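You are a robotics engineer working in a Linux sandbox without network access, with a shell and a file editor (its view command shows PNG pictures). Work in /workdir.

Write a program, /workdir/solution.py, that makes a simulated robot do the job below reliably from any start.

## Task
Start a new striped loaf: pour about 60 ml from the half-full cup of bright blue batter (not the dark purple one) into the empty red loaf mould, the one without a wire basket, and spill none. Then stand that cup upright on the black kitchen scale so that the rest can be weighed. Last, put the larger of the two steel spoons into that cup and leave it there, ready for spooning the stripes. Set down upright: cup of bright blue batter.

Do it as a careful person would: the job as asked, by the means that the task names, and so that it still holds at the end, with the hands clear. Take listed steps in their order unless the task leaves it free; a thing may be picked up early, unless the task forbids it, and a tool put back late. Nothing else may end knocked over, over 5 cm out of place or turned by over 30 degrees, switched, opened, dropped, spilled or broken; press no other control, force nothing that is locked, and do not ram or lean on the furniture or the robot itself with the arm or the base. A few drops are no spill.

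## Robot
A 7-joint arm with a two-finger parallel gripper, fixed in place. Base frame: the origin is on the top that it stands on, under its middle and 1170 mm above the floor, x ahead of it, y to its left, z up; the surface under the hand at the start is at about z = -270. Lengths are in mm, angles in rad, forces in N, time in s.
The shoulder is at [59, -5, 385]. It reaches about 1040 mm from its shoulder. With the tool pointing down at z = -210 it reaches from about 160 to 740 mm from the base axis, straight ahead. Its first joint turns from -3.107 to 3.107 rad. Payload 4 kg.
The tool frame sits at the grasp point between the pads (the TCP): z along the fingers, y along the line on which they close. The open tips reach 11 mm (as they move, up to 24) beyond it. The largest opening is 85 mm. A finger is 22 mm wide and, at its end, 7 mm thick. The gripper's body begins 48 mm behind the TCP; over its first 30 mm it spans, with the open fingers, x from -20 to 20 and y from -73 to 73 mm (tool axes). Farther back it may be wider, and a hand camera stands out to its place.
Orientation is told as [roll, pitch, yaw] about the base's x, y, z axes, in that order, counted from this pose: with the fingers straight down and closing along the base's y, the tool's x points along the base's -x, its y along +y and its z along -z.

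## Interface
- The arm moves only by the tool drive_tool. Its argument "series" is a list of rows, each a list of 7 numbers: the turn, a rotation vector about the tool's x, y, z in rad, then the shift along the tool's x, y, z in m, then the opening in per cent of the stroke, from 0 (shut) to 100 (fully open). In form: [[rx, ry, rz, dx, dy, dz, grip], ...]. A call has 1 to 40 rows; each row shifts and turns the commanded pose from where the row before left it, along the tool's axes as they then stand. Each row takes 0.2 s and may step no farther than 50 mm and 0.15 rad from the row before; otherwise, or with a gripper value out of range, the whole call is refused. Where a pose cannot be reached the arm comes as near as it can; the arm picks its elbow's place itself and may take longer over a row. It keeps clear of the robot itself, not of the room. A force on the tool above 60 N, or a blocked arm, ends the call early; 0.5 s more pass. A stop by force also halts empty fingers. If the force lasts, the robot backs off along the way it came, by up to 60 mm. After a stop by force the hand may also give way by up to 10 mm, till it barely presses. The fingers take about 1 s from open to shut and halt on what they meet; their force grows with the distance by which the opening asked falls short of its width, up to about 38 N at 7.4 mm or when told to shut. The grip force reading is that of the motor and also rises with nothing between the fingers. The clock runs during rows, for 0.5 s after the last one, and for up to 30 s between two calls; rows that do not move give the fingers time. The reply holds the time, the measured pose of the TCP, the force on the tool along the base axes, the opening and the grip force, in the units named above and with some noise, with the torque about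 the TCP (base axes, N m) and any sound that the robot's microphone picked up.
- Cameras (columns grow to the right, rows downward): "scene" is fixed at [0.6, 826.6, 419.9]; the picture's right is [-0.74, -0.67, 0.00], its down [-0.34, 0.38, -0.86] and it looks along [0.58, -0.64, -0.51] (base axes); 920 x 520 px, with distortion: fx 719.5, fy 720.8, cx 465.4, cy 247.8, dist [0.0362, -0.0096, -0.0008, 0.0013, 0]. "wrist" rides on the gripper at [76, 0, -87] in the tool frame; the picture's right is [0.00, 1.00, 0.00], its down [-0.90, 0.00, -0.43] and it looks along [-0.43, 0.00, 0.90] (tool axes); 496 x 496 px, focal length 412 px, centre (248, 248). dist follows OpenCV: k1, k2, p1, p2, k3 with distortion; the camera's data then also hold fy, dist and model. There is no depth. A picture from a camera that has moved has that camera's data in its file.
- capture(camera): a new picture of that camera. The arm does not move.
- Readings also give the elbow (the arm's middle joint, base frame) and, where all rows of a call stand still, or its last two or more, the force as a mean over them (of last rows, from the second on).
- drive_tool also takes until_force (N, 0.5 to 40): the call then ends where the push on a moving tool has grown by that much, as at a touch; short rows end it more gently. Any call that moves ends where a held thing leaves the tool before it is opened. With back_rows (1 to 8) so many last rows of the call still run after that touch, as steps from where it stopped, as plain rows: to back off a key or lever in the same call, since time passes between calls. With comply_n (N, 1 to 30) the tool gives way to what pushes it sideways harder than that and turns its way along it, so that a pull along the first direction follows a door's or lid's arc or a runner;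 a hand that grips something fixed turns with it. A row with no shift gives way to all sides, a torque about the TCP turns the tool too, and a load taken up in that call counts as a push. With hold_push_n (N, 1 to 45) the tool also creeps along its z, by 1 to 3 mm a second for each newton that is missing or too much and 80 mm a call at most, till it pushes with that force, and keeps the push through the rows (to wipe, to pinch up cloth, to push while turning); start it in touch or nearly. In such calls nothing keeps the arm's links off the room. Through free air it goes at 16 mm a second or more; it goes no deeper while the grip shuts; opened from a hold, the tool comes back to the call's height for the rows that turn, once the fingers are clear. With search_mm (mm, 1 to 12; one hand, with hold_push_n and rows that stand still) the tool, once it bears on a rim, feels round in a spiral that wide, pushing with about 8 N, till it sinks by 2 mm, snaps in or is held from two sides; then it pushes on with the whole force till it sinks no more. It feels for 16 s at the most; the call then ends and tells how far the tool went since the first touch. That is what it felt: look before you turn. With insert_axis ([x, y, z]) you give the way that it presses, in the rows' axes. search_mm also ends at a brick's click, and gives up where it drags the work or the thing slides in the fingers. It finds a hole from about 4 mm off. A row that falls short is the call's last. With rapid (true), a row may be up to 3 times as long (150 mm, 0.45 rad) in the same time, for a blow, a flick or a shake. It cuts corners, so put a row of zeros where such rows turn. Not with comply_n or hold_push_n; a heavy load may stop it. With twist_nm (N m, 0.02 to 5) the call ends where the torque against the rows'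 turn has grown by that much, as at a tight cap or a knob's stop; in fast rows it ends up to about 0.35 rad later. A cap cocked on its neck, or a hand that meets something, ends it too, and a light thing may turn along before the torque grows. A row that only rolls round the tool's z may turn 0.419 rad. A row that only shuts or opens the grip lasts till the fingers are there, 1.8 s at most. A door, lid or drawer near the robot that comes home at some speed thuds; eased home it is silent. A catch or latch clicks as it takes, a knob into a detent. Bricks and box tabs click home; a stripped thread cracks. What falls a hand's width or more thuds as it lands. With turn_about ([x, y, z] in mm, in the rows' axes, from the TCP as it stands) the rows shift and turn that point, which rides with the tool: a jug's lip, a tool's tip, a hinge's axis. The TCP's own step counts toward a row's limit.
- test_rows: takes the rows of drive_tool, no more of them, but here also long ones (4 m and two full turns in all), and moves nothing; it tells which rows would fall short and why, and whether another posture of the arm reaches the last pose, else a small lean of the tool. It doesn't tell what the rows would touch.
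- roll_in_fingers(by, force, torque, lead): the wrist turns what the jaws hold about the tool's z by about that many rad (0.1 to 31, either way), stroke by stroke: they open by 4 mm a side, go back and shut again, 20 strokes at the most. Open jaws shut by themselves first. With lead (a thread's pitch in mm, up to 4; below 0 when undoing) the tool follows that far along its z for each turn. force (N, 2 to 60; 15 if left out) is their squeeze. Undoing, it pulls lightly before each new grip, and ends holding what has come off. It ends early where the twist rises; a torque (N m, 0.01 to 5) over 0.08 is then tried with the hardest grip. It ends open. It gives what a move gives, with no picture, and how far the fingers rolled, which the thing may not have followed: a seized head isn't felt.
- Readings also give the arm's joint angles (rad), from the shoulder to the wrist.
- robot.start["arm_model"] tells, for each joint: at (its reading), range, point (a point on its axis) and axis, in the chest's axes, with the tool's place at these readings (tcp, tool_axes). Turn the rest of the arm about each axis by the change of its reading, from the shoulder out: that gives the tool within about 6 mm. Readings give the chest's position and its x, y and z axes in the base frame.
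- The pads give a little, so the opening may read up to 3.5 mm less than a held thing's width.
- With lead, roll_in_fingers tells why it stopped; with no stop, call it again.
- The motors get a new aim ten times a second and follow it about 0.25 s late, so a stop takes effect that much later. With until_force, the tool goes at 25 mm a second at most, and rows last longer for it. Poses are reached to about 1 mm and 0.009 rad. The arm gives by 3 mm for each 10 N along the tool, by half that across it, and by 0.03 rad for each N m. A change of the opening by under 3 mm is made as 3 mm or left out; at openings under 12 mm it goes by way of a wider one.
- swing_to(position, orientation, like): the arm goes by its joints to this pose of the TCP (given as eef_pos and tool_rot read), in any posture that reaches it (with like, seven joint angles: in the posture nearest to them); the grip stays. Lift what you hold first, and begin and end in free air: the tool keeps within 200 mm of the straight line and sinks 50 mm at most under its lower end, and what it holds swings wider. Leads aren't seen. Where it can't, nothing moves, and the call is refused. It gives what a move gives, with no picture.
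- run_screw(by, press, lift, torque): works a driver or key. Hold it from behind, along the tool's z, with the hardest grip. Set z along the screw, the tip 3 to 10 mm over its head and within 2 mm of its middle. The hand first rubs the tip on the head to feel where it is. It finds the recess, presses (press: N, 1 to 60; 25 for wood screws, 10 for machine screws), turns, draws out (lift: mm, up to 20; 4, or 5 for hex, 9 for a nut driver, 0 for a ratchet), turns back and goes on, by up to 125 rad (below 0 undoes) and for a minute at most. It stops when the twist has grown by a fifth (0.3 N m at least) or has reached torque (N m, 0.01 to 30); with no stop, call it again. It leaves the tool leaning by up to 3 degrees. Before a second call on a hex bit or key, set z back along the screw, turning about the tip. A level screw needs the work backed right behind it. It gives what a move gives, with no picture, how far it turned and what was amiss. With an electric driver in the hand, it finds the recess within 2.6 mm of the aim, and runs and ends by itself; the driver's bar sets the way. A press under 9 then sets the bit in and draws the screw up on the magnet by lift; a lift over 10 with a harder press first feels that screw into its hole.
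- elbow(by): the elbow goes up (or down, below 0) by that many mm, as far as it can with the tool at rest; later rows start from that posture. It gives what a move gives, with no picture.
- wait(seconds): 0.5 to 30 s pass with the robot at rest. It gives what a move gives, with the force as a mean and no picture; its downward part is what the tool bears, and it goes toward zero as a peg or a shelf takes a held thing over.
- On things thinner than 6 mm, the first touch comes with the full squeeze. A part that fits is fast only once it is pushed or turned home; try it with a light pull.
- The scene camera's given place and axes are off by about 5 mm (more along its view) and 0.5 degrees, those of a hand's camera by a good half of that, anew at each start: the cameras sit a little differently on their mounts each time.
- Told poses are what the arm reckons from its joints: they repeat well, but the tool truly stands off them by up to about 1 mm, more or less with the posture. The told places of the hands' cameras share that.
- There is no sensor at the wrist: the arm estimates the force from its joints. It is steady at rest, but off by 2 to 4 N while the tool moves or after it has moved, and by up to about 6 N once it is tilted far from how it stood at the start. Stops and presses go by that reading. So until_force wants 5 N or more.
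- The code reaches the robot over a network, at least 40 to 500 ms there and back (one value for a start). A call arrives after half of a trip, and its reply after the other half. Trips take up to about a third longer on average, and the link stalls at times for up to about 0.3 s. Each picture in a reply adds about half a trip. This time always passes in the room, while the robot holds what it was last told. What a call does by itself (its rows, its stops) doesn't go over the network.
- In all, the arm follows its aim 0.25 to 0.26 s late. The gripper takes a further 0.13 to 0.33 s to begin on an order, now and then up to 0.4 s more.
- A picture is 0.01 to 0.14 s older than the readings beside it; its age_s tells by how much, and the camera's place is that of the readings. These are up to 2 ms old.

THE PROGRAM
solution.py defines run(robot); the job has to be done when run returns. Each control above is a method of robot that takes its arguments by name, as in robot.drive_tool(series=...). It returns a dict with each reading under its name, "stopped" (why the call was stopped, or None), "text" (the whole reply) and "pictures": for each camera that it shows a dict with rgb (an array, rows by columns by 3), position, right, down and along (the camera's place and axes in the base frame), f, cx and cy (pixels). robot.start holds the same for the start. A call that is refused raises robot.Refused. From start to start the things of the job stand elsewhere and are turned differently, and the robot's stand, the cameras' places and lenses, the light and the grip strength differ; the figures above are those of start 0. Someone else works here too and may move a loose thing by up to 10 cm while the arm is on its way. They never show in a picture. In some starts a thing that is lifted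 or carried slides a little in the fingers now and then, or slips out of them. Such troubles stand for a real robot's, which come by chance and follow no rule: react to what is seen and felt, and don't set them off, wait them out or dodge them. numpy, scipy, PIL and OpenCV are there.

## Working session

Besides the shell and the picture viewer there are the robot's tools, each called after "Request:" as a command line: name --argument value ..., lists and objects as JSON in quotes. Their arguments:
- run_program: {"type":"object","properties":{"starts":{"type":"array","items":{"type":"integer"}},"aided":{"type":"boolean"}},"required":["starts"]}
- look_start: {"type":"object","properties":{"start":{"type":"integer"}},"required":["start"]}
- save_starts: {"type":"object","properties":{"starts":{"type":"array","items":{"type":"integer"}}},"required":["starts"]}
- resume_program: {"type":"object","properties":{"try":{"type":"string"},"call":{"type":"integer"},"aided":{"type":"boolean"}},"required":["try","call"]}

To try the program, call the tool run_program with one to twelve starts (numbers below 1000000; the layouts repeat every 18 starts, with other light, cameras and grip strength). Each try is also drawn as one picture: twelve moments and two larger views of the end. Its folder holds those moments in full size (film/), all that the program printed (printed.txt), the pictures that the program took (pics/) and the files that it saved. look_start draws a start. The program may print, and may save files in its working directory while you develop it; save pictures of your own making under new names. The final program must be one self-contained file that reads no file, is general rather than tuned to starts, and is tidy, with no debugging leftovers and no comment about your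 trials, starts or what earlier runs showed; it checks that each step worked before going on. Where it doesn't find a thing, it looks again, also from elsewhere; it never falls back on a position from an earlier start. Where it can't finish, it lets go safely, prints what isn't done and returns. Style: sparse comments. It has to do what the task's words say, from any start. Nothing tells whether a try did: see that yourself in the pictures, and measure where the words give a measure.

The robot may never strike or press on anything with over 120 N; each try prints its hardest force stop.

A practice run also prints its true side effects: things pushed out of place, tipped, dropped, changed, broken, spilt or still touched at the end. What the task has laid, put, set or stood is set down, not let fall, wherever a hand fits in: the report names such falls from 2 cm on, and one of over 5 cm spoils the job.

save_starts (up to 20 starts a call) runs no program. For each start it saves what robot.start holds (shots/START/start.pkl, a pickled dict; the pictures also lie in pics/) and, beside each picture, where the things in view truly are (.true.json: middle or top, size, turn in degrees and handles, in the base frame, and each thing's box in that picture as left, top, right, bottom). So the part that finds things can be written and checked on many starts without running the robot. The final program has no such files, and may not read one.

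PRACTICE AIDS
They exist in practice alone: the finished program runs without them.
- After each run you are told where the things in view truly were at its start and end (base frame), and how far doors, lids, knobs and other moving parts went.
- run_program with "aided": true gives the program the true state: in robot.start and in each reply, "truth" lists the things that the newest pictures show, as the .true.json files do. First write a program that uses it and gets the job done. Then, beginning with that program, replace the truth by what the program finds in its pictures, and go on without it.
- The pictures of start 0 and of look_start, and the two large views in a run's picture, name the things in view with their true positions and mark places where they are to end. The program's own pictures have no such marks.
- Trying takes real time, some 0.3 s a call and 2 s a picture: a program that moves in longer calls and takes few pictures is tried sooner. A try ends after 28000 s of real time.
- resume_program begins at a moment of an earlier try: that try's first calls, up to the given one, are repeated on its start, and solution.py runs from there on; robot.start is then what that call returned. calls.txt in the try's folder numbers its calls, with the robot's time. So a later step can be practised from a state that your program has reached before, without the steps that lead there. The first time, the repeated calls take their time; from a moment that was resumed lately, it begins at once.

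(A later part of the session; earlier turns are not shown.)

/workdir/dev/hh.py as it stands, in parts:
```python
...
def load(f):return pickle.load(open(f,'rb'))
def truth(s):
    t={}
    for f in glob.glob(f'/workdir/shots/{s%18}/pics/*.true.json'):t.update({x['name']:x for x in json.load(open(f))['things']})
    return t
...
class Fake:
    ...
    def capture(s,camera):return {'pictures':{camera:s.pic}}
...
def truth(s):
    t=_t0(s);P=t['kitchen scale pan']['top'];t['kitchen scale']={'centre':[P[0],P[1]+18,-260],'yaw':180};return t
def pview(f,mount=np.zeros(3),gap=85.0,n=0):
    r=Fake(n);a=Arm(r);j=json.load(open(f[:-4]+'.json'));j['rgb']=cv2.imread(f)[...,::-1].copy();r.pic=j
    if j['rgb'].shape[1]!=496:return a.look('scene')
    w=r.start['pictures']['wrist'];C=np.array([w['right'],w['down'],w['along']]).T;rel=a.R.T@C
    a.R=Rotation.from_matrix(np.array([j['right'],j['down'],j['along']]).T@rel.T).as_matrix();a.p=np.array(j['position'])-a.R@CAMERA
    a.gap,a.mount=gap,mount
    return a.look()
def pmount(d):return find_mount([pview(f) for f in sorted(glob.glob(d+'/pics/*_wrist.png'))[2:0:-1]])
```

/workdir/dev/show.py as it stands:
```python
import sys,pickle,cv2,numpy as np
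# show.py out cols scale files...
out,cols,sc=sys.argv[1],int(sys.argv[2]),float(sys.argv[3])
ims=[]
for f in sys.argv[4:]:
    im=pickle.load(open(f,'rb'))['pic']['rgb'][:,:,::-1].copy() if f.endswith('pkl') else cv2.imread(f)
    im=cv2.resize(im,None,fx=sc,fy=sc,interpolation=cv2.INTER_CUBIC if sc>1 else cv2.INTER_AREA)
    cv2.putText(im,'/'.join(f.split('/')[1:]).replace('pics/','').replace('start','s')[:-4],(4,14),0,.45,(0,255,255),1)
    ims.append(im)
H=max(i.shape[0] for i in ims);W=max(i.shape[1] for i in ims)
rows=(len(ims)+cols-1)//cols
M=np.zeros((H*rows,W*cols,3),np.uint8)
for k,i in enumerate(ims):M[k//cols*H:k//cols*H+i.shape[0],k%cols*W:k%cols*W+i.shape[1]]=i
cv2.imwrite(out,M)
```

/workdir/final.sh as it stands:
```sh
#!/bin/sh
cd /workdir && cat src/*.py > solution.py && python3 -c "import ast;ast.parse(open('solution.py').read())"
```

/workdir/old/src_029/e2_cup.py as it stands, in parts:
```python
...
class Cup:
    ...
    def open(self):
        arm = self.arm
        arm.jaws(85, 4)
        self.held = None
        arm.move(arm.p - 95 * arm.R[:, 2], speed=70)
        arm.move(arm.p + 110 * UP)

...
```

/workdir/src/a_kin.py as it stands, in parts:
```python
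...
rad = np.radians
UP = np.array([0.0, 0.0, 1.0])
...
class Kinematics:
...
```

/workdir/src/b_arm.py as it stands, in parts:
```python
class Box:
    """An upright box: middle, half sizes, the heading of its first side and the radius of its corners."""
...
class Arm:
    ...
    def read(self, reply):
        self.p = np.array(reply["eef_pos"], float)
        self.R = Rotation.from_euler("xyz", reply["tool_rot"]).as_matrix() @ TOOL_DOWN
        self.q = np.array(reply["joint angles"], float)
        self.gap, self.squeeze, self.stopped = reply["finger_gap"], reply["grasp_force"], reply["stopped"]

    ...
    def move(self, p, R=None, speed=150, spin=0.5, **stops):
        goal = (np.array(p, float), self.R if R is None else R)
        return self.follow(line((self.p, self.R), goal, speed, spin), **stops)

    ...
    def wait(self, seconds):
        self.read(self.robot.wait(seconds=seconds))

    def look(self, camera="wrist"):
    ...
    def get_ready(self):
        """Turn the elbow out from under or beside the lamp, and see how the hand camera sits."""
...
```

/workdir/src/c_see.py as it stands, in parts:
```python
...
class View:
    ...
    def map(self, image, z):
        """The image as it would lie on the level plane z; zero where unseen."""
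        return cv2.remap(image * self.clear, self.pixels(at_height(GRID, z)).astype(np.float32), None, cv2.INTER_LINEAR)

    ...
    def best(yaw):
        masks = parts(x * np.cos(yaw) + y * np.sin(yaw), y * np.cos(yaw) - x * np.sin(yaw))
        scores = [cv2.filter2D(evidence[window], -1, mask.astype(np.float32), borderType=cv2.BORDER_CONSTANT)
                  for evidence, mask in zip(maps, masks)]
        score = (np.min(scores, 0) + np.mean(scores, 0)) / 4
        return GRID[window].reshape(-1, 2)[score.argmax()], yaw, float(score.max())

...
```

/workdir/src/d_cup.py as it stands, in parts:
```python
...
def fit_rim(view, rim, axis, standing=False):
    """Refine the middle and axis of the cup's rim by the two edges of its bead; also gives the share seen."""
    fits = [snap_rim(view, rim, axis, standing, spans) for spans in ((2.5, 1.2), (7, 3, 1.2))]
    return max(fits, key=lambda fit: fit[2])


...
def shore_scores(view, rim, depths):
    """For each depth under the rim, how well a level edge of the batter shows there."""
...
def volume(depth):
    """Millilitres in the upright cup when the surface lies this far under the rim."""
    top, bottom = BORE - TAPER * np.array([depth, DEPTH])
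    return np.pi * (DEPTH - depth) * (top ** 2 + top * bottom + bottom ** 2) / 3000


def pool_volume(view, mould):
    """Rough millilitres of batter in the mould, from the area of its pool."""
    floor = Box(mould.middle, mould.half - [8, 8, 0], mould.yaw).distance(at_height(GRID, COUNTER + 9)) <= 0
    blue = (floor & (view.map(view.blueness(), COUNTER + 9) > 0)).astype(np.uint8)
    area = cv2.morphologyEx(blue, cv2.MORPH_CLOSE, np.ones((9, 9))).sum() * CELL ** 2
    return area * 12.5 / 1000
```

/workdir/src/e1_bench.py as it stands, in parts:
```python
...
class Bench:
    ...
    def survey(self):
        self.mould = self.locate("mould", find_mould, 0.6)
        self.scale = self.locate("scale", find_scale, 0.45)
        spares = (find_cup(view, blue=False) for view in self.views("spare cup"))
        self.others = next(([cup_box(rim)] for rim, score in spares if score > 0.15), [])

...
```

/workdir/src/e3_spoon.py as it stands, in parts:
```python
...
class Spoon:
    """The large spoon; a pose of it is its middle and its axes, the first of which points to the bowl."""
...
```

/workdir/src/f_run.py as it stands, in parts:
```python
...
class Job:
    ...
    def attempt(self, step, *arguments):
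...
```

View /tmp/a.png

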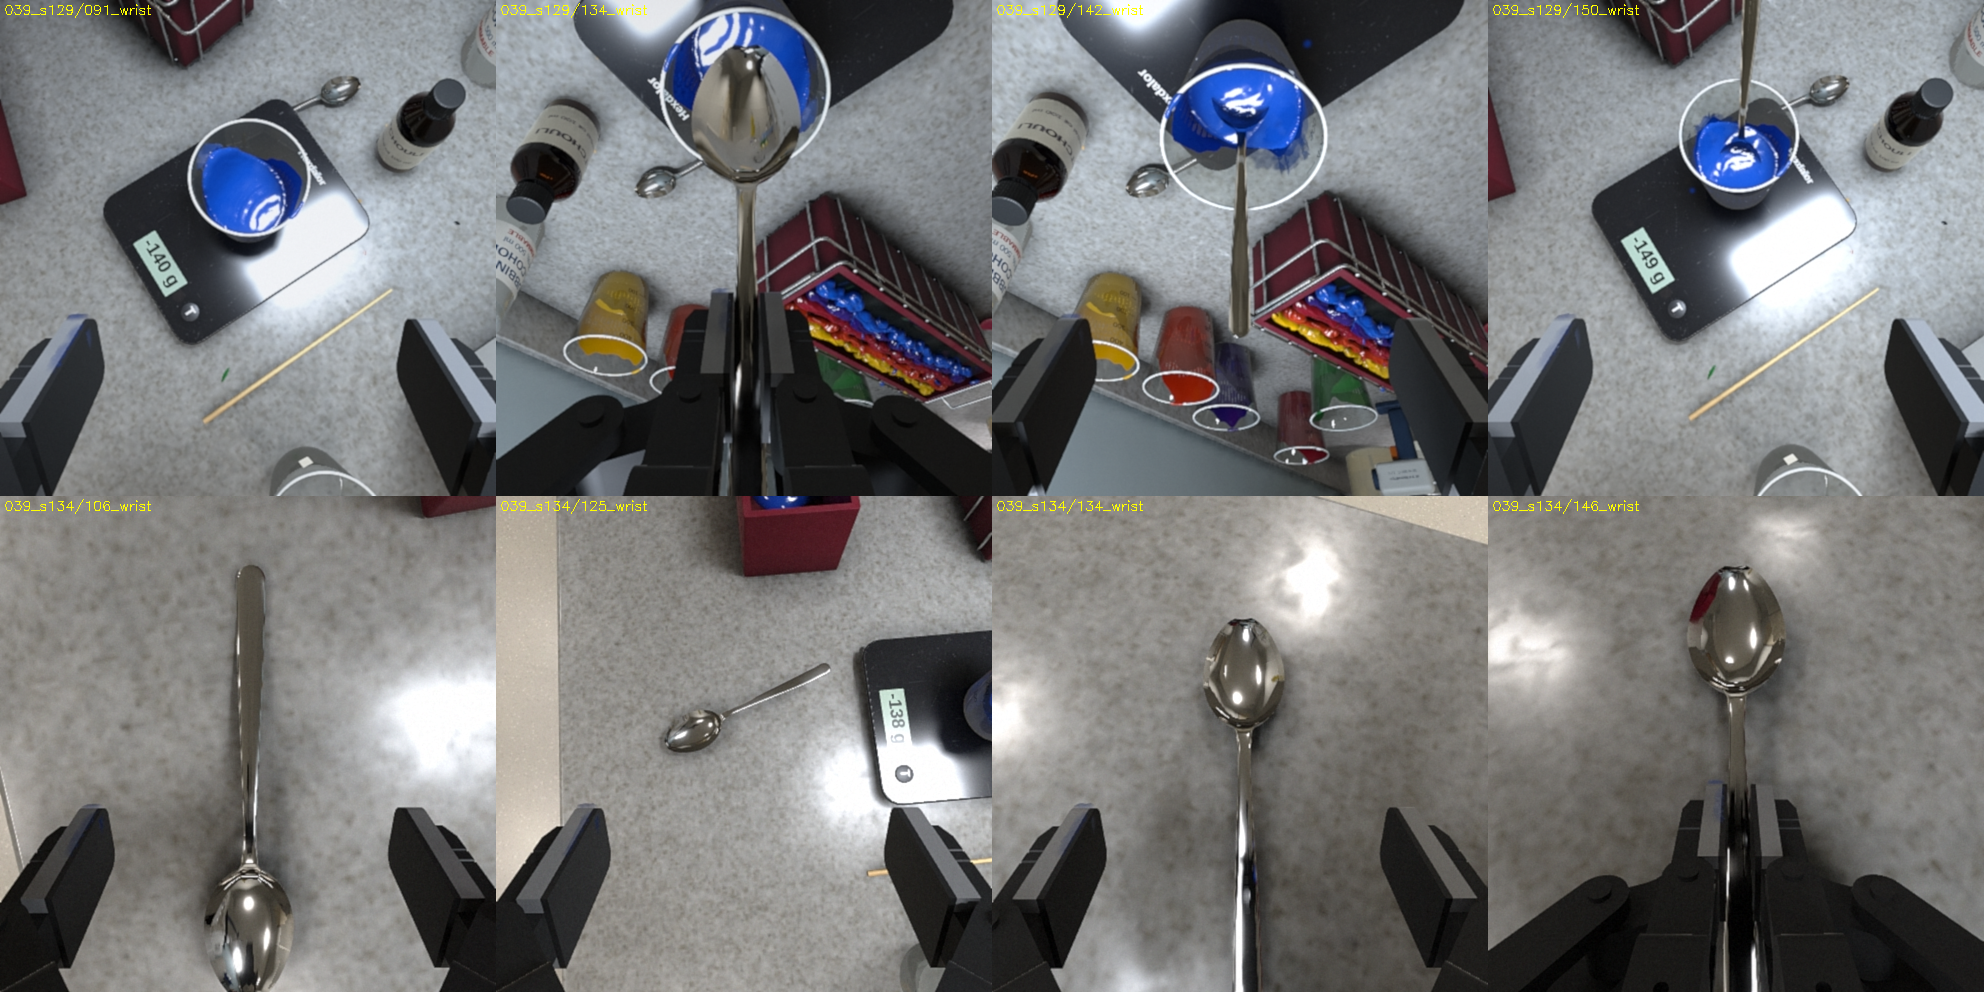

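```bash
cd /workdir && cat > dev/c129.py <<'E'
exec(open('/workdir/dev/hh.py').read())
d='runs/039_start129';m=pmount(d);P=np.array(truth(129)['kitchen scale pan']['top'])
for n,gap in ((91,85),(134,9),(142,85),(150,85),(152,85),(155,85),(157,85),(160,85),(182,85)):
    v=pview(f'{d}/pics/{n:03d}_wrist.png',m,gap);best=None;bs=None
    for dx in range(-10,41,8):
        for dy_ in range(-40,11,8):
            f=fit_rim(v,P+[dx,dy_,99],UP)
            if best is None or f[2]>best[2]:best=f
            f=fit_rim(v,P+[dx,dy_,99],UP,True)
            if bs is None or f[2]>bs[2]:bs=f
    print(n,'free',best[0]-P,best[1],round(best[2],2),'standing',bs[0]-P,round(bs[2],2),'tcp',v.p)
E
python3 dev/c129.py; python3 dev/show.py /tmp/a.png 3 1.3 runs/039_start129/pics/{142,155,157}_wrist.png; ls runs/039_start129/film
```

```text
91 free [-2.94  3.21 99.3 ] [0.   0.01 1.  ] 0.96 standing [-2.86  3.08 99.  ] 0.9 tcp [319.73 248.69  28.78]
134 free [-2.84  2.84 99.6 ] [-0.01  0.01  1.  ] 0.83 standing [-2.76  2.8  99.  ] 0.69 tcp [411.27 188.7    6.93]
142 free [ 22.26 -15.24  99.86] [-0.01  0.02  1.  ] 0.97 standing [ 23.2  -16.09  99.  ] 0.69 tcp [419.67 181.9   -8.07]
150 free [ 22.79 -14.83  98.6 ] [-0.01  0.02  1.  ] 0.95 standing [ 22.7 -15.   99. ] 0.93 tcp [316.   249.05  29.33]
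152 free [ 22.53 -14.96  99.35] [-0.01  0.01  1.  ] 0.95 standing [ 22.65 -15.14  99.  ] 0.92 tcp [345.51 237.68  29.14]
155 free [ 22.76 -14.19 100.24] [-0.    0.01  1.  ] 0.96 standing [ 25.24 -17.41  99.  ] 0.64 tcp [ 369.7   230.94 -156.71]
157 free [ 22.88 -14.41 100.2 ] [-0.01  0.01  1.  ] 0.96 standing [ 25.41 -17.63  99.  ] 0.61 tcp [ 401.09  204.96 -172.71]
160 free [ 22.7  -14.01 100.22] [-0.    0.01  1.  ] 0.86 standing [ 24.65 -16.22  99.  ] 0.63 tcp [ 438.5   170.38 -193.93]
182 free [-1.82  2.5  99.03] [0.   0.01 1.  ] 0.93 standing [-1.88  2.44 99.  ] 0.9 tcp [320.1  248.45  29.14]
00_0s.png
01_20s.png
02_39s.png
03_64s.png
04_88s.png
05_100s.png
06_123s.png
07_176s.png
08_222s.png
09_280s.png
10_309s.png
11_366s.png
```

View /tmp/a.png

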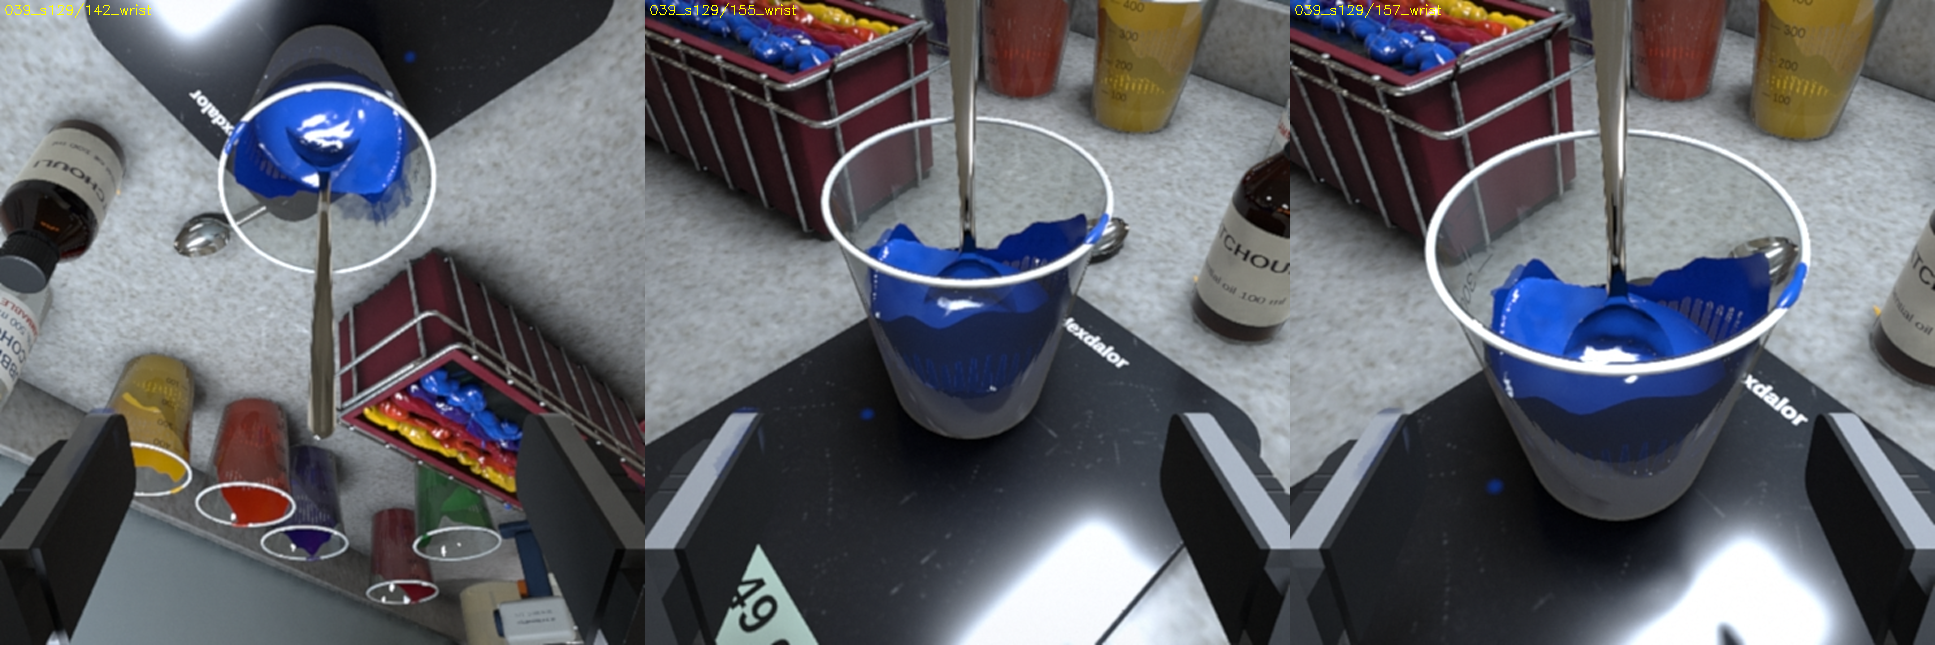

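```bash
cd /workdir && cat > solution.py <<'E'
def run(robot):
    s = robot.start
    print(s.get("eef_pos"), s.get("finger_gap"), s.get("stopped"), s.get("wrist_force"))
    robot.capture(camera="wrist"); robot.capture(camera="scene")
E
```

```text
(no output)
```

Request:
resume_program --try "039_start129" --call 113

```text
start 129: the program ran to its end; ended at 257 s after 2 calls; force stops 0; side effects: none; picture: runs/040_start129/film.png
truly, at the start (base frame, mm): cup of blue batter middle [500.0, 370.0, -220.0], turned 180.0 degrees; empty loaf mould middle [719.0, 382.0, -222.0], turned -13.0 degrees; kitchen scale pan top [420.0, 182.0, -251.0], turned 180.0 degrees; spoon middle [631.0, 547.0, -261.0], turned 20.0 degrees; lid middle [390.0, 20.0, -161.0], turned 170.0 degrees; alcohol spray trigger middle [454.0, -150.0, -90.0], turned to -0.0 degrees (shut 0.0, open 20.0); bottle of patchouli oil middle [390.0, 20.0, -213.0], turned 170.0 degrees; alcohol spray middle [428.0, -135.0, -158.0], turned 150.0 degrees; teaspoon middle [485.0, 79.0, -263.0], turned -99.0 degrees; kitchen scale middle [420.0, 200.0, -260.0], turned 180.0 degrees; microwave plug middle [355.0, -241.0, -100.0], turned 180.0 degrees; kitchen roll middle [280.0, -150.0, -155.0], turned 180.0 degrees
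truly, at the end (base frame, mm): cup of blue batter middle [418.0, 185.0, -201.0], turned 133.0 degrees; empty loaf mould middle [719.0, 382.0, -222.0], turned -13.0 degrees; kitchen scale pan top [420.0, 182.0, -251.0], turned 180.0 degrees; spoon middle [446.0, 164.0, -162.0], turned 142.0 degrees; lid middle [390.0, 20.0, -161.0], turned 170.0 degrees; kitchen scale middle [420.0, 200.0, -260.0], turned 180.0 degrees; kitchen scale tare button middle [365.0, 286.0, -251.0], slid to -0.0 (shut 0.0, open 2.0); bottle of patchouli oil middle [390.0, 20.0, -213.0], turned 170.0 degrees; teaspoon middle [485.0, 79.0, -263.0], turned -100.0 degrees; swirl stick middle [275.0, 220.0, -267.0], turned -89.0 degrees; empty mixing cup middle [175.0, 280.0, -220.0], turned 180.0 degrees; alcohol spray trigger middle [454.0, -150.0, -90.0], turned to -0.0 degrees (shut 0.0, open 20.0); alcohol spray middle [428.0, -135.0, -158.0], turned 150.0 degrees; kitchen roll middle [280.0, -150.0, -155.0], turned 180.0 degrees; wire basket middle [752.0, 135.0, -213.0], turned -169.0 degrees; rainbow soap loaf middle [750.0, 134.0, -218.0]
truly, parts that move: alcohol spray trigger turns from 0 (shut) to 20 (open) degrees: -0 at the start, -0 to -0 on the way, -0 at the end; kitchen scale tare button slides from 0 (shut) to 2 (open) mm: -0 at the start, -0 to -0 on the way, -0 at the end; microwave door turns from 0 (shut) to 100 (open) degrees: 0 at the start, 0 to 0 on the way, 0 at the end; microwave turntable turns from 0 (shut) to 90 (open) degrees: 0 at the start, 0 to 0 on the way, 0 at the end
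[420.1, 183.3, -8.0] 85.1 None [-0.3, 0.1, -1.6]
```

```bash
cd /workdir && cat runs/038*/printed.txt | cut -c1-900 | head -20; cat dev/e24.py dev/res2.py build.sh; python3 -c "
import json,glob
for x in json.load(open(glob.glob('shots/3/pics/*scene.true.json')[0]))['things']:
    if x['name'] in('spoon','cup of blue batter','kitchen scale pan','swirl stick'):print(x)"
```

```text
45 [442.9 174.6 -79.1] 8.4 [2.2, 0.0, 1.1] [([417.0, 186.0, -201.0], 1), ([446.0, 170.0, -111.0], 70)]
15 [441.7 175.2 -94. ] 8.4 [0.9, -0.4, 0.6] [([417.0, 186.0, -201.0], 1), ([445.0, 171.0, -126.0], 70)]
25 [ 441.2  176.  -103.8] 8.4 [0.6, -1.7, -0.7] [([417.0, 186.0, -201.0], 1), ([445.0, 172.0, -135.0], 70)]
33 [ 440.4  177.3 -112.4] 8.4 [1.5, -1.1, 0.2] [([417.0, 186.0, -201.0], 1), ([444.0, 172.0, -144.0], 70)]
41.5 [ 439.7  176.8 -120.5] 8.4 [2.5, -0.9, -0.1] [([417.0, 186.0, -201.0], 1), ([443.0, 172.0, -152.0], 70)]
open [ 439.8  176.9 -120.4] 34.8 [2.8, -0.8, 0.3] [([418.0, 186.0, -201.0], 1), ([444.0, 171.0, -167.0], 60)]
20 [ 433.4  181.2 -102.3] 34.8 [2.6, -2.2, 0.2] [([418.0, 186.0, -201.0], 1), ([444.0, 171.0, -167.0], 60)]
60 [422.6 189.7 -64.5] 35.1 [2.2, -1.8, 0.6] [([418.0, 186.0, -201.0], 1), ([444.0, 171.0, -167.0], 60)]
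def run(robot):
    import base64
    Kinematics.__init__=lambda self,st:None
    Arm.body=lambda self,q,opening=85:([],[])
    a=Arm(robot);a.opening=0.0
    def tell(k):
        a.look();t={x['name']:x for x in _LAST['r']['truth']}
        print(k,a.p.round(1),a.gap,a.reply['wrist_force'],[(t[n]['centre'],t[n]['tilt']) for n in ('cup of blue batter','spoon') if n in t])
    tell('45')
    h=unit(a.R[:,0]*[1,1,0]);p=a.p.copy()
    for d in (15,25,33,41.5):
        a.move(p+0.1*d*h-d*UP,speed=20,until_force=6);tell(d)
    a.jaws(35,4);tell('open')
    a.move(a.p-20*a.R[:,2],speed=60);tell('20')
    a.move(a.p-40*a.R[:,2],speed=60);tell('60')
exec(open('/workdir/dev/hh.py').read())
import base64
E=sys.argv[1]
lay={}
for s in range(18):
    t=truth(s);lay[s]=dict(P=t['kitchen scale pan']['top'],m=t['empty loaf mould']['centre'],yaw=t['empty loaf mould']['yaw'])
st=dict(kin=[Kinematics(Fake(s).start).__dict__ for s in (0,4)],lay=lay)
src=''.join(open(f).read() for f in sorted(glob.glob('/workdir/src/*.py')))+open('/workdir/dev/log.py').read()+f'''
def restore(robot,start):
    import base64
    s=_pk.loads(base64.b64decode({base64.b64encode(pickle.dumps(st))!r}))
    Kinematics.__init__=lambda self,st:self.__dict__.update(s['kin'][int(st['joint angles'][1]<0)])
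    j=Job(robot);a=j.arm;b=j.bench;L=s['lay'][start%18];P=np.array(L['P'])
    b.mould,b.scale,b.others=Box([*L['m'][:2],-222.5],[154,52,47.5],rad(L['yaw'])),Box([P[0],P[1]+18,-260.5],[110,85,9.5],rad(90)),[cup_box(np.r_[P[:2]+[-245,98],-171])]
    j.cup.rim=b.pan()
    v=a.look();a.go(a.hub(a.q));a.mount=find_mount([a.look(),v]);j.cup.locate()
    return j
'''+open(f'/workdir/dev/{E}.py').read()
open('/workdir/solution.py','w').write(src)
#!/bin/sh
cd /workdir && cat src/*.py dev/log.py dev/$1.py > solution.py
if [ -n "$2" ]; then echo "STATE='$(base64 -w0 $2)'" >> solution.py; fi
python3 -c "import ast;ast.parse(open('solution.py').read())"
{'name': 'cup of blue batter', 'centre': [500.0, 370.0, -220.0], 'size': [88.0, 86.0, 100.0], 'yaw': 180.0, 'tilt': 0, 'foot_top_z': [-270.0, -170.0], 'box': [386, 316, 456, 405]}
{'name': 'kitchen scale pan', 'top': [420.0, 182.0, -251.0], 'size': [146.0, 140.0], 'yaw': 180.0}
{'name': 'spoon', 'centre': [631.0, 547.0, -261.0], 'size': [189.0, 39.0, 18.0], 'yaw': 20.0, 'tilt': 0, 'foot_top_z': [-270.0, -252.0], 'handles': [[607.0, 538.0, -262.0]], 'box': [198, 402, 334, 451]}
```

```bash
cd /workdir && cat > solution.py <<'E'
def run(robot):
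    s = robot.start
    print(s["text"][:900])
    print([(x["name"], x.get("centre"), x.get("tilt"), x.get("foot_top_z")) for x in s.get("truth", []) if x["name"] in ("spoon", "swirl stick", "cup of blue batter")])
    robot.capture(camera="wrist"); robot.capture(camera="scene")
E
```

```text
(no output)
```

Request:
resume_program --try "039_start134" --call 121 --aided true

```text
start 134: the program ran to its end; ended at 230 s after 2 calls; force stops 0; side effects: none; picture: runs/041_start134/film.png
truly, at the start (base frame, mm): cup of blue batter middle [456.0, 434.0, -220.0], turned -147.0 degrees; empty loaf mould middle [700.0, 420.0, -222.0], turned 180.0 degrees; kitchen scale pan top [370.0, 232.0, -251.0], turned 180.0 degrees; spoon middle [447.0, 564.0, -261.0], turned 169.0 degrees; empty mixing cup middle [125.0, 330.0, -220.0], turned 180.0 degrees; kitchen scale tare button middle [315.0, 336.0, -251.0], slid to -0.0 (shut 0.0, open 2.0); swirl stick middle [225.0, 270.0, -267.0], turned -89.0 degrees; microwave door middle [-34.0, 192.0, -129.0], turned to 0.0 degrees (shut 0.0, open 100.0); kitchen scale middle [370.0, 250.0, -260.0], turned 180.0 degrees
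truly, at the end (base frame, mm): cup of blue batter middle [370.0, 235.0, -201.0], turned 159.0 degrees; empty loaf mould middle [700.0, 420.0, -222.0], turned 180.0 degrees; kitchen scale pan top [370.0, 232.0, -251.0], turned 180.0 degrees; spoon middle [396.0, 483.0, -261.0], turned 55.0 degrees; lid middle [340.0, 70.0, -161.0], turned 170.0 degrees; kitchen scale middle [370.0, 250.0, -260.0], turned 180.0 degrees; kitchen scale tare button middle [315.0, 336.0, -251.0], slid to -0.0 (shut 0.0, open 2.0); bottle of patchouli oil middle [340.0, 70.0, -213.0], turned 170.0 degrees; swirl stick middle [225.0, 270.0, -267.0], turned -89.0 degrees; teaspoon middle [435.0, 129.0, -263.0], turned -100.0 degrees; empty mixing cup middle [125.0, 330.0, -220.0], turned 180.0 degrees; alcohol spray trigger middle [404.0, -100.0, -90.0], turned to -0.0 degrees (shut 0.0, open 20.0); alcohol spray middle [378.0, -85.0, -158.0], turned 150.0 degrees; kitchen roll middle [230.0, -100.0, -155.0], turned 180.0 degrees; wire basket middle [702.0, 185.0, -213.0], turned -169.0 degrees; rainbow soap loaf middle [700.0, 184.0, -218.0]
truly, parts that move: kitchen scale tare button slides from 0 (shut) to 2 (open) mm: -0 at the start, -0 to -0 on the way, -0 at the end; microwave door turns from 0 (shut) to 100 (open) degrees: 0 at the start, 0 to 0 on the way, 0 at the end; alcohol spray trigger turns from 0 (shut) to 20 (open) degrees: -0 at the start, -0 to -0 on the way, -0 at the end; microwave turntable turns from 0 (shut) to 90 (open) degrees: 0 at the start, 0 to 0 on the way, 0 at the end
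clock: 230.1
eef_pos: [359.3, 243.6, 11.4]
tool_rot: [0.002, -0.353, -0.489]
wrist_force: [-0.6, 2.1, 0.5]
moment: [-0.18, -0.19, 0.1]
finger_gap: 0.0
grasp_force: 29.4
joint angles: [1.532, 1.185, 0.81, 2.152, 1.511, -0.382, 0.005]
elbow: [83.0, 391.1, 539.0]
chest position: [-0.0, 0.2, 384.7]
chest axes: [[1.0, 0.0, 0.0], [0.0, 1.0, 0.0], [0.0, 0.0, 1.0]]
[('cup of blue batter', [370.0, 235.0, -201.0], 1, [-251.0, -150.0]), ('spoon', [396.0, 483.0, -261.0], 4, [-271.0, -251.0]), ('swirl stick', [225.0, 270.0, -267.0], 0, [-270.0, -264.0])]
```

```bash
cd /workdir && cat dev/log.py && cat > dev/e25.py <<'E'
def run(robot):
    Kinematics.__init__=lambda self,st:None
    Arm.body=lambda self,q,opening=85:([],[])
    a=Arm(robot);a.opening=0.0
    def tell(k):
        a.look();t={x['name']:x for x in _LAST['r']['truth']}
        print(k,a.p.round(1),a.gap,a.squeeze,a.stopped,[(t[n]['centre'],t[n]['tilt'],t[n]['foot_top_z']) for n in ('spoon',) if n in t])
    tell('start')
    a.move(a.p+110*UP);tell('lift')
    if a.gap<1:return
    a.wait(2);tell('wait')
E
./build.sh e25
```

```text
import pickle as _pk, sys as _sys
np.set_printoptions(precision=2,suppress=True,linewidth=170)
_N=[0];_LAST={}
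class _Spy:
    def __init__(s,robot):s._r=robot
    def __getattr__(s,k):return getattr(s._r,k)
    def capture(s,camera):
        r=s._r.capture(camera=camera);_LAST['r']=r;return r
_init=Arm.__init__
def _init2(self,robot):_init(self,_Spy(robot))
Arm.__init__=_init2
_look=Arm.look
def _who(k):
    f=_sys._getframe(k);out=[]
    while f and f.f_code.co_name!='run':
        if f.f_code.co_name not in('peer','views','follow','move','glide','swing','go','<genexpr>'):out.append(f.f_code.co_name)
        f=f.f_back
    return '.'.join(out[:2][::-1]) or 'run'
def note(*a):open('moves.txt','a').write('# '+' '.join(str(x) for x in a)+'\n')
def _look2(self,camera='wrist'):
    v=_look(self,camera);r=_LAST['r']
    name=f'{_N[0]:02d}_{_who(2)}_{camera[0]}';_N[0]+=1;note(name)
    _pk.dump(dict(pic=r['pictures'][camera],p=self.p,R=self.R,q=self.q,truth=r.get('truth'),gap=self.gap,mount=self.mount),open(name+'.pkl','wb'))
    return v
Arm.look=_look2
_read=Arm.read
def _read2(self,r):
    _read(self,r);self.reply=r
    extra=[l for l in r.get('text','').split('\n') if any(w in l for w in('sound','leant','short','heard','thud'))]
    open('moves.txt','a').write(f"{r['clock']} {_who(2)} {self.p.round(1)} q{self.q} F{r['wrist_force']} gap {self.gap} {self.squeeze} {self.stopped or ''} {extra or ''}\n")
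Arm.read=_read2
def _spy(name):
    f=globals()[name]
    def g(*a,**k):
        o=f(*a,**k)
        note(name,*[(x.middle,round(np.degrees(x.yaw),1)) if isinstance(x,Box) else np.round(x,2) for x in (o if isinstance(o,tuple) else [o])]);return o
    globals()[name]=g
for _n in('find_mount','find_mould','find_scale','find_cup','find_spoon','track_rim','handle_score'):_spy(_n)
_CALLS=[0]
def _getattr(s,k):
    a=getattr(s._r,k)
    if k in('drive_tool','swing_to','elbow','wait','test_rows'):
        def f(*x,**y):_CALLS[0]+=1;return a(*x,**y)
        return f
    return a
_Spy.__getattr__=_getattr
def _cap(s,camera):
    _CALLS[0]+=1;r=s._r.capture(camera=camera);_LAST['r']=r;return r
_Spy.capture=_cap
_fs=fit_spoon
def fit_spoon(*a):
    o=_fs(*a);note('fit_spoon',o[0][0].round(1),Rotation.from_matrix(o[0][1]).as_euler('xyz',degrees=True).round(1),round(o[1],2));return o
```

Request:
resume_program --try "039_start134" --call 118 --aided true

```text
start 134: the program ran to its end; ended at 221 s after 3 calls; force stops 0; side effects: none; picture: runs/042_start134/film.png
truly, at the start (base frame, mm): cup of blue batter middle [456.0, 434.0, -220.0], turned -147.0 degrees; empty loaf mould middle [700.0, 420.0, -222.0], turned 180.0 degrees; kitchen scale pan top [370.0, 232.0, -251.0], turned 180.0 degrees; spoon middle [447.0, 564.0, -261.0], turned 169.0 degrees; empty mixing cup middle [125.0, 330.0, -220.0], turned 180.0 degrees; kitchen scale tare button middle [315.0, 336.0, -251.0], slid to -0.0 (shut 0.0, open 2.0); swirl stick middle [225.0, 270.0, -267.0], turned -89.0 degrees; microwave door middle [-34.0, 192.0, -129.0], turned to 0.0 degrees (shut 0.0, open 100.0); kitchen scale middle [370.0, 250.0, -260.0], turned 180.0 degrees
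truly, at the end (base frame, mm): cup of blue batter middle [370.0, 235.0, -201.0], turned 159.0 degrees; empty loaf mould middle [700.0, 420.0, -222.0], turned 180.0 degrees; spoon middle [396.0, 483.0, -261.0], turned 55.0 degrees; kitchen scale middle [370.0, 250.0, -260.0], turned 180.0 degrees; swirl stick middle [225.0, 270.0, -267.0], turned -89.0 degrees; empty mixing cup middle [125.0, 330.0, -220.0], turned 180.0 degrees; teaspoon middle [435.0, 129.0, -263.0], turned -100.0 degrees; lid middle [340.0, 70.0, -161.0], turned 170.0 degrees; bottle of patchouli oil middle [340.0, 70.0, -213.0], turned 170.0 degrees; wire basket middle [702.0, 185.0, -213.0], turned -169.0 degrees; rainbow soap loaf middle [700.0, 184.0, -218.0]; loaf mould middle [700.0, 185.0, -217.0], turned -169.0 degrees
truly, parts that move: kitchen scale tare button slides from 0 (shut) to 2 (open) mm: -0 at the start, -0 to -0 on the way, -0 at the end; microwave door turns from 0 (shut) to 100 (open) degrees: 0 at the start, 0 to 0 on the way, 0 at the end; alcohol spray trigger turns from 0 (shut) to 20 (open) degrees: -0 at the start, -0 to -0 on the way, -0 at the end; microwave turntable turns from 0 (shut) to 90 (open) degrees: 0 at the start, 0 to 0 on the way, 0 at the end
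start [ 384.4  456.4 -234.4] 0.0 29.2 None [([396.0, 483.0, -261.0], 2, [-271.0, -252.0])]
lift [ 384.8  456.2 -124.2] 0.0 28.8 None [([396.0, 483.0, -261.0], 2, [-271.0, -252.0])]
```

```bash
cd /workdir && ./final.sh && cat > dev/amt.py <<'E'
exec(open('/workdir/dev/hh.py').read())
from multiprocessing import Pool
def one(d):
    s=int(d.split('start')[1]);T=truth(s);m=pmount(d)
    fs=sorted(glob.glob(d+'/pics/*_wrist.png'));J=[json.load(open(f[:-4]+'.json')) for f in fs]
    low=[f for f,j in zip(fs,J) if j['position'][2]<-30][:3]
    rim=np.r_[T['cup of blue batter']['centre'][:2],-171.];depths=np.arange(25,75,.2);sh=0
    for f in low:
        v=pview(f,m);rim,ax,seen=fit_rim(v,rim,UP);sh=sh+shore_scores(v,rim,depths)
    M=T['empty loaf mould'];box=Box([*M['centre'][:2],-222.5],[154,52,47.5],rad(M['yaw']))
    sc=sorted(glob.glob(d+'/pics/*_scene.png'))[4]
    high=[f for f,j in zip(fs,J) if f>sc and j['position'][2]>40]
    pv=pool_volume(pview(high[1],m),box)
    return f'{s} V0 {volume(depths[sh.argmax()]):.1f} seen {seen:.2f} pool {pv:.1f} D {np.sqrt(pv/12.5*1000*4/np.pi):.1f}'
with Pool(4) as P:print('\n'.join(P.map(one,[d for a in sys.argv[1:] for d in sorted(glob.glob(a))])))
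E
python3 dev/amt.py 'runs/037*' 'runs/039*'
```

```text
117 V0 211.6 seen 0.84 pool 55.2 D 75.0
118 V0 210.7 seen 0.92 pool 58.0 D 76.8
119 V0 211.6 seen 0.95 pool 60.5 D 78.5
120 V0 215.4 seen 0.78 pool 50.5 D 71.7
121 V0 209.8 seen 0.99 pool 56.1 D 75.6
122 V0 209.8 seen 0.85 pool 53.5 D 73.8
123 V0 210.7 seen 0.94 pool 55.4 D 75.1
124 V0 211.6 seen 0.85 pool 61.0 D 78.8
125 V0 211.6 seen 0.92 pool 53.4 D 73.8
126 V0 212.6 seen 0.93 pool 53.1 D 73.6
127 V0 209.8 seen 0.93 pool 58.9 D 77.5
128 V0 210.7 seen 0.99 pool 47.2 D 69.3
129 V0 209.8 seen 0.95 pool 54.1 D 74.3
130 V0 213.5 seen 1.00 pool 53.2 D 73.6
131 V0 214.4 seen 0.81 pool 52.0 D 72.8
132 V0 210.7 seen 0.81 pool 57.4 D 76.5
133 V0 213.5 seen 0.95 pool 54.2 D 74.3
134 V0 213.5 seen 0.92 pool 49.1 D 70.7
135 V0 212.6 seen 0.83 pool 60.9 D 78.7
```

```bash
cd /workdir && cat > dev/e26.py <<'E'
_rel=Spoon.release
def _tell(a,k):
    a.look();t={x['name']:x for x in _LAST['r']['truth']}
    print(k,a.gap,a.stopped,a.reply['wrist_force'],[(t[n]['centre'],t[n]['tilt'],t[n]['foot_top_z']) for n in ('cup of blue batter','spoon') if n in t])
def _rel2(self,away):
    dip=away is not UP
    if dip:_tell(self.arm,'before')
    _rel(self,away)
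    if dip:_tell(self.arm,'after')
Spoon.release=_rel2
def run(robot):
    j=Job(robot);j.arm.get_ready();j.bench.survey();j.attempt(j.weigh);j.attempt(j.put_spoon)
E
./build.sh e26
```

```text
(no output)
```

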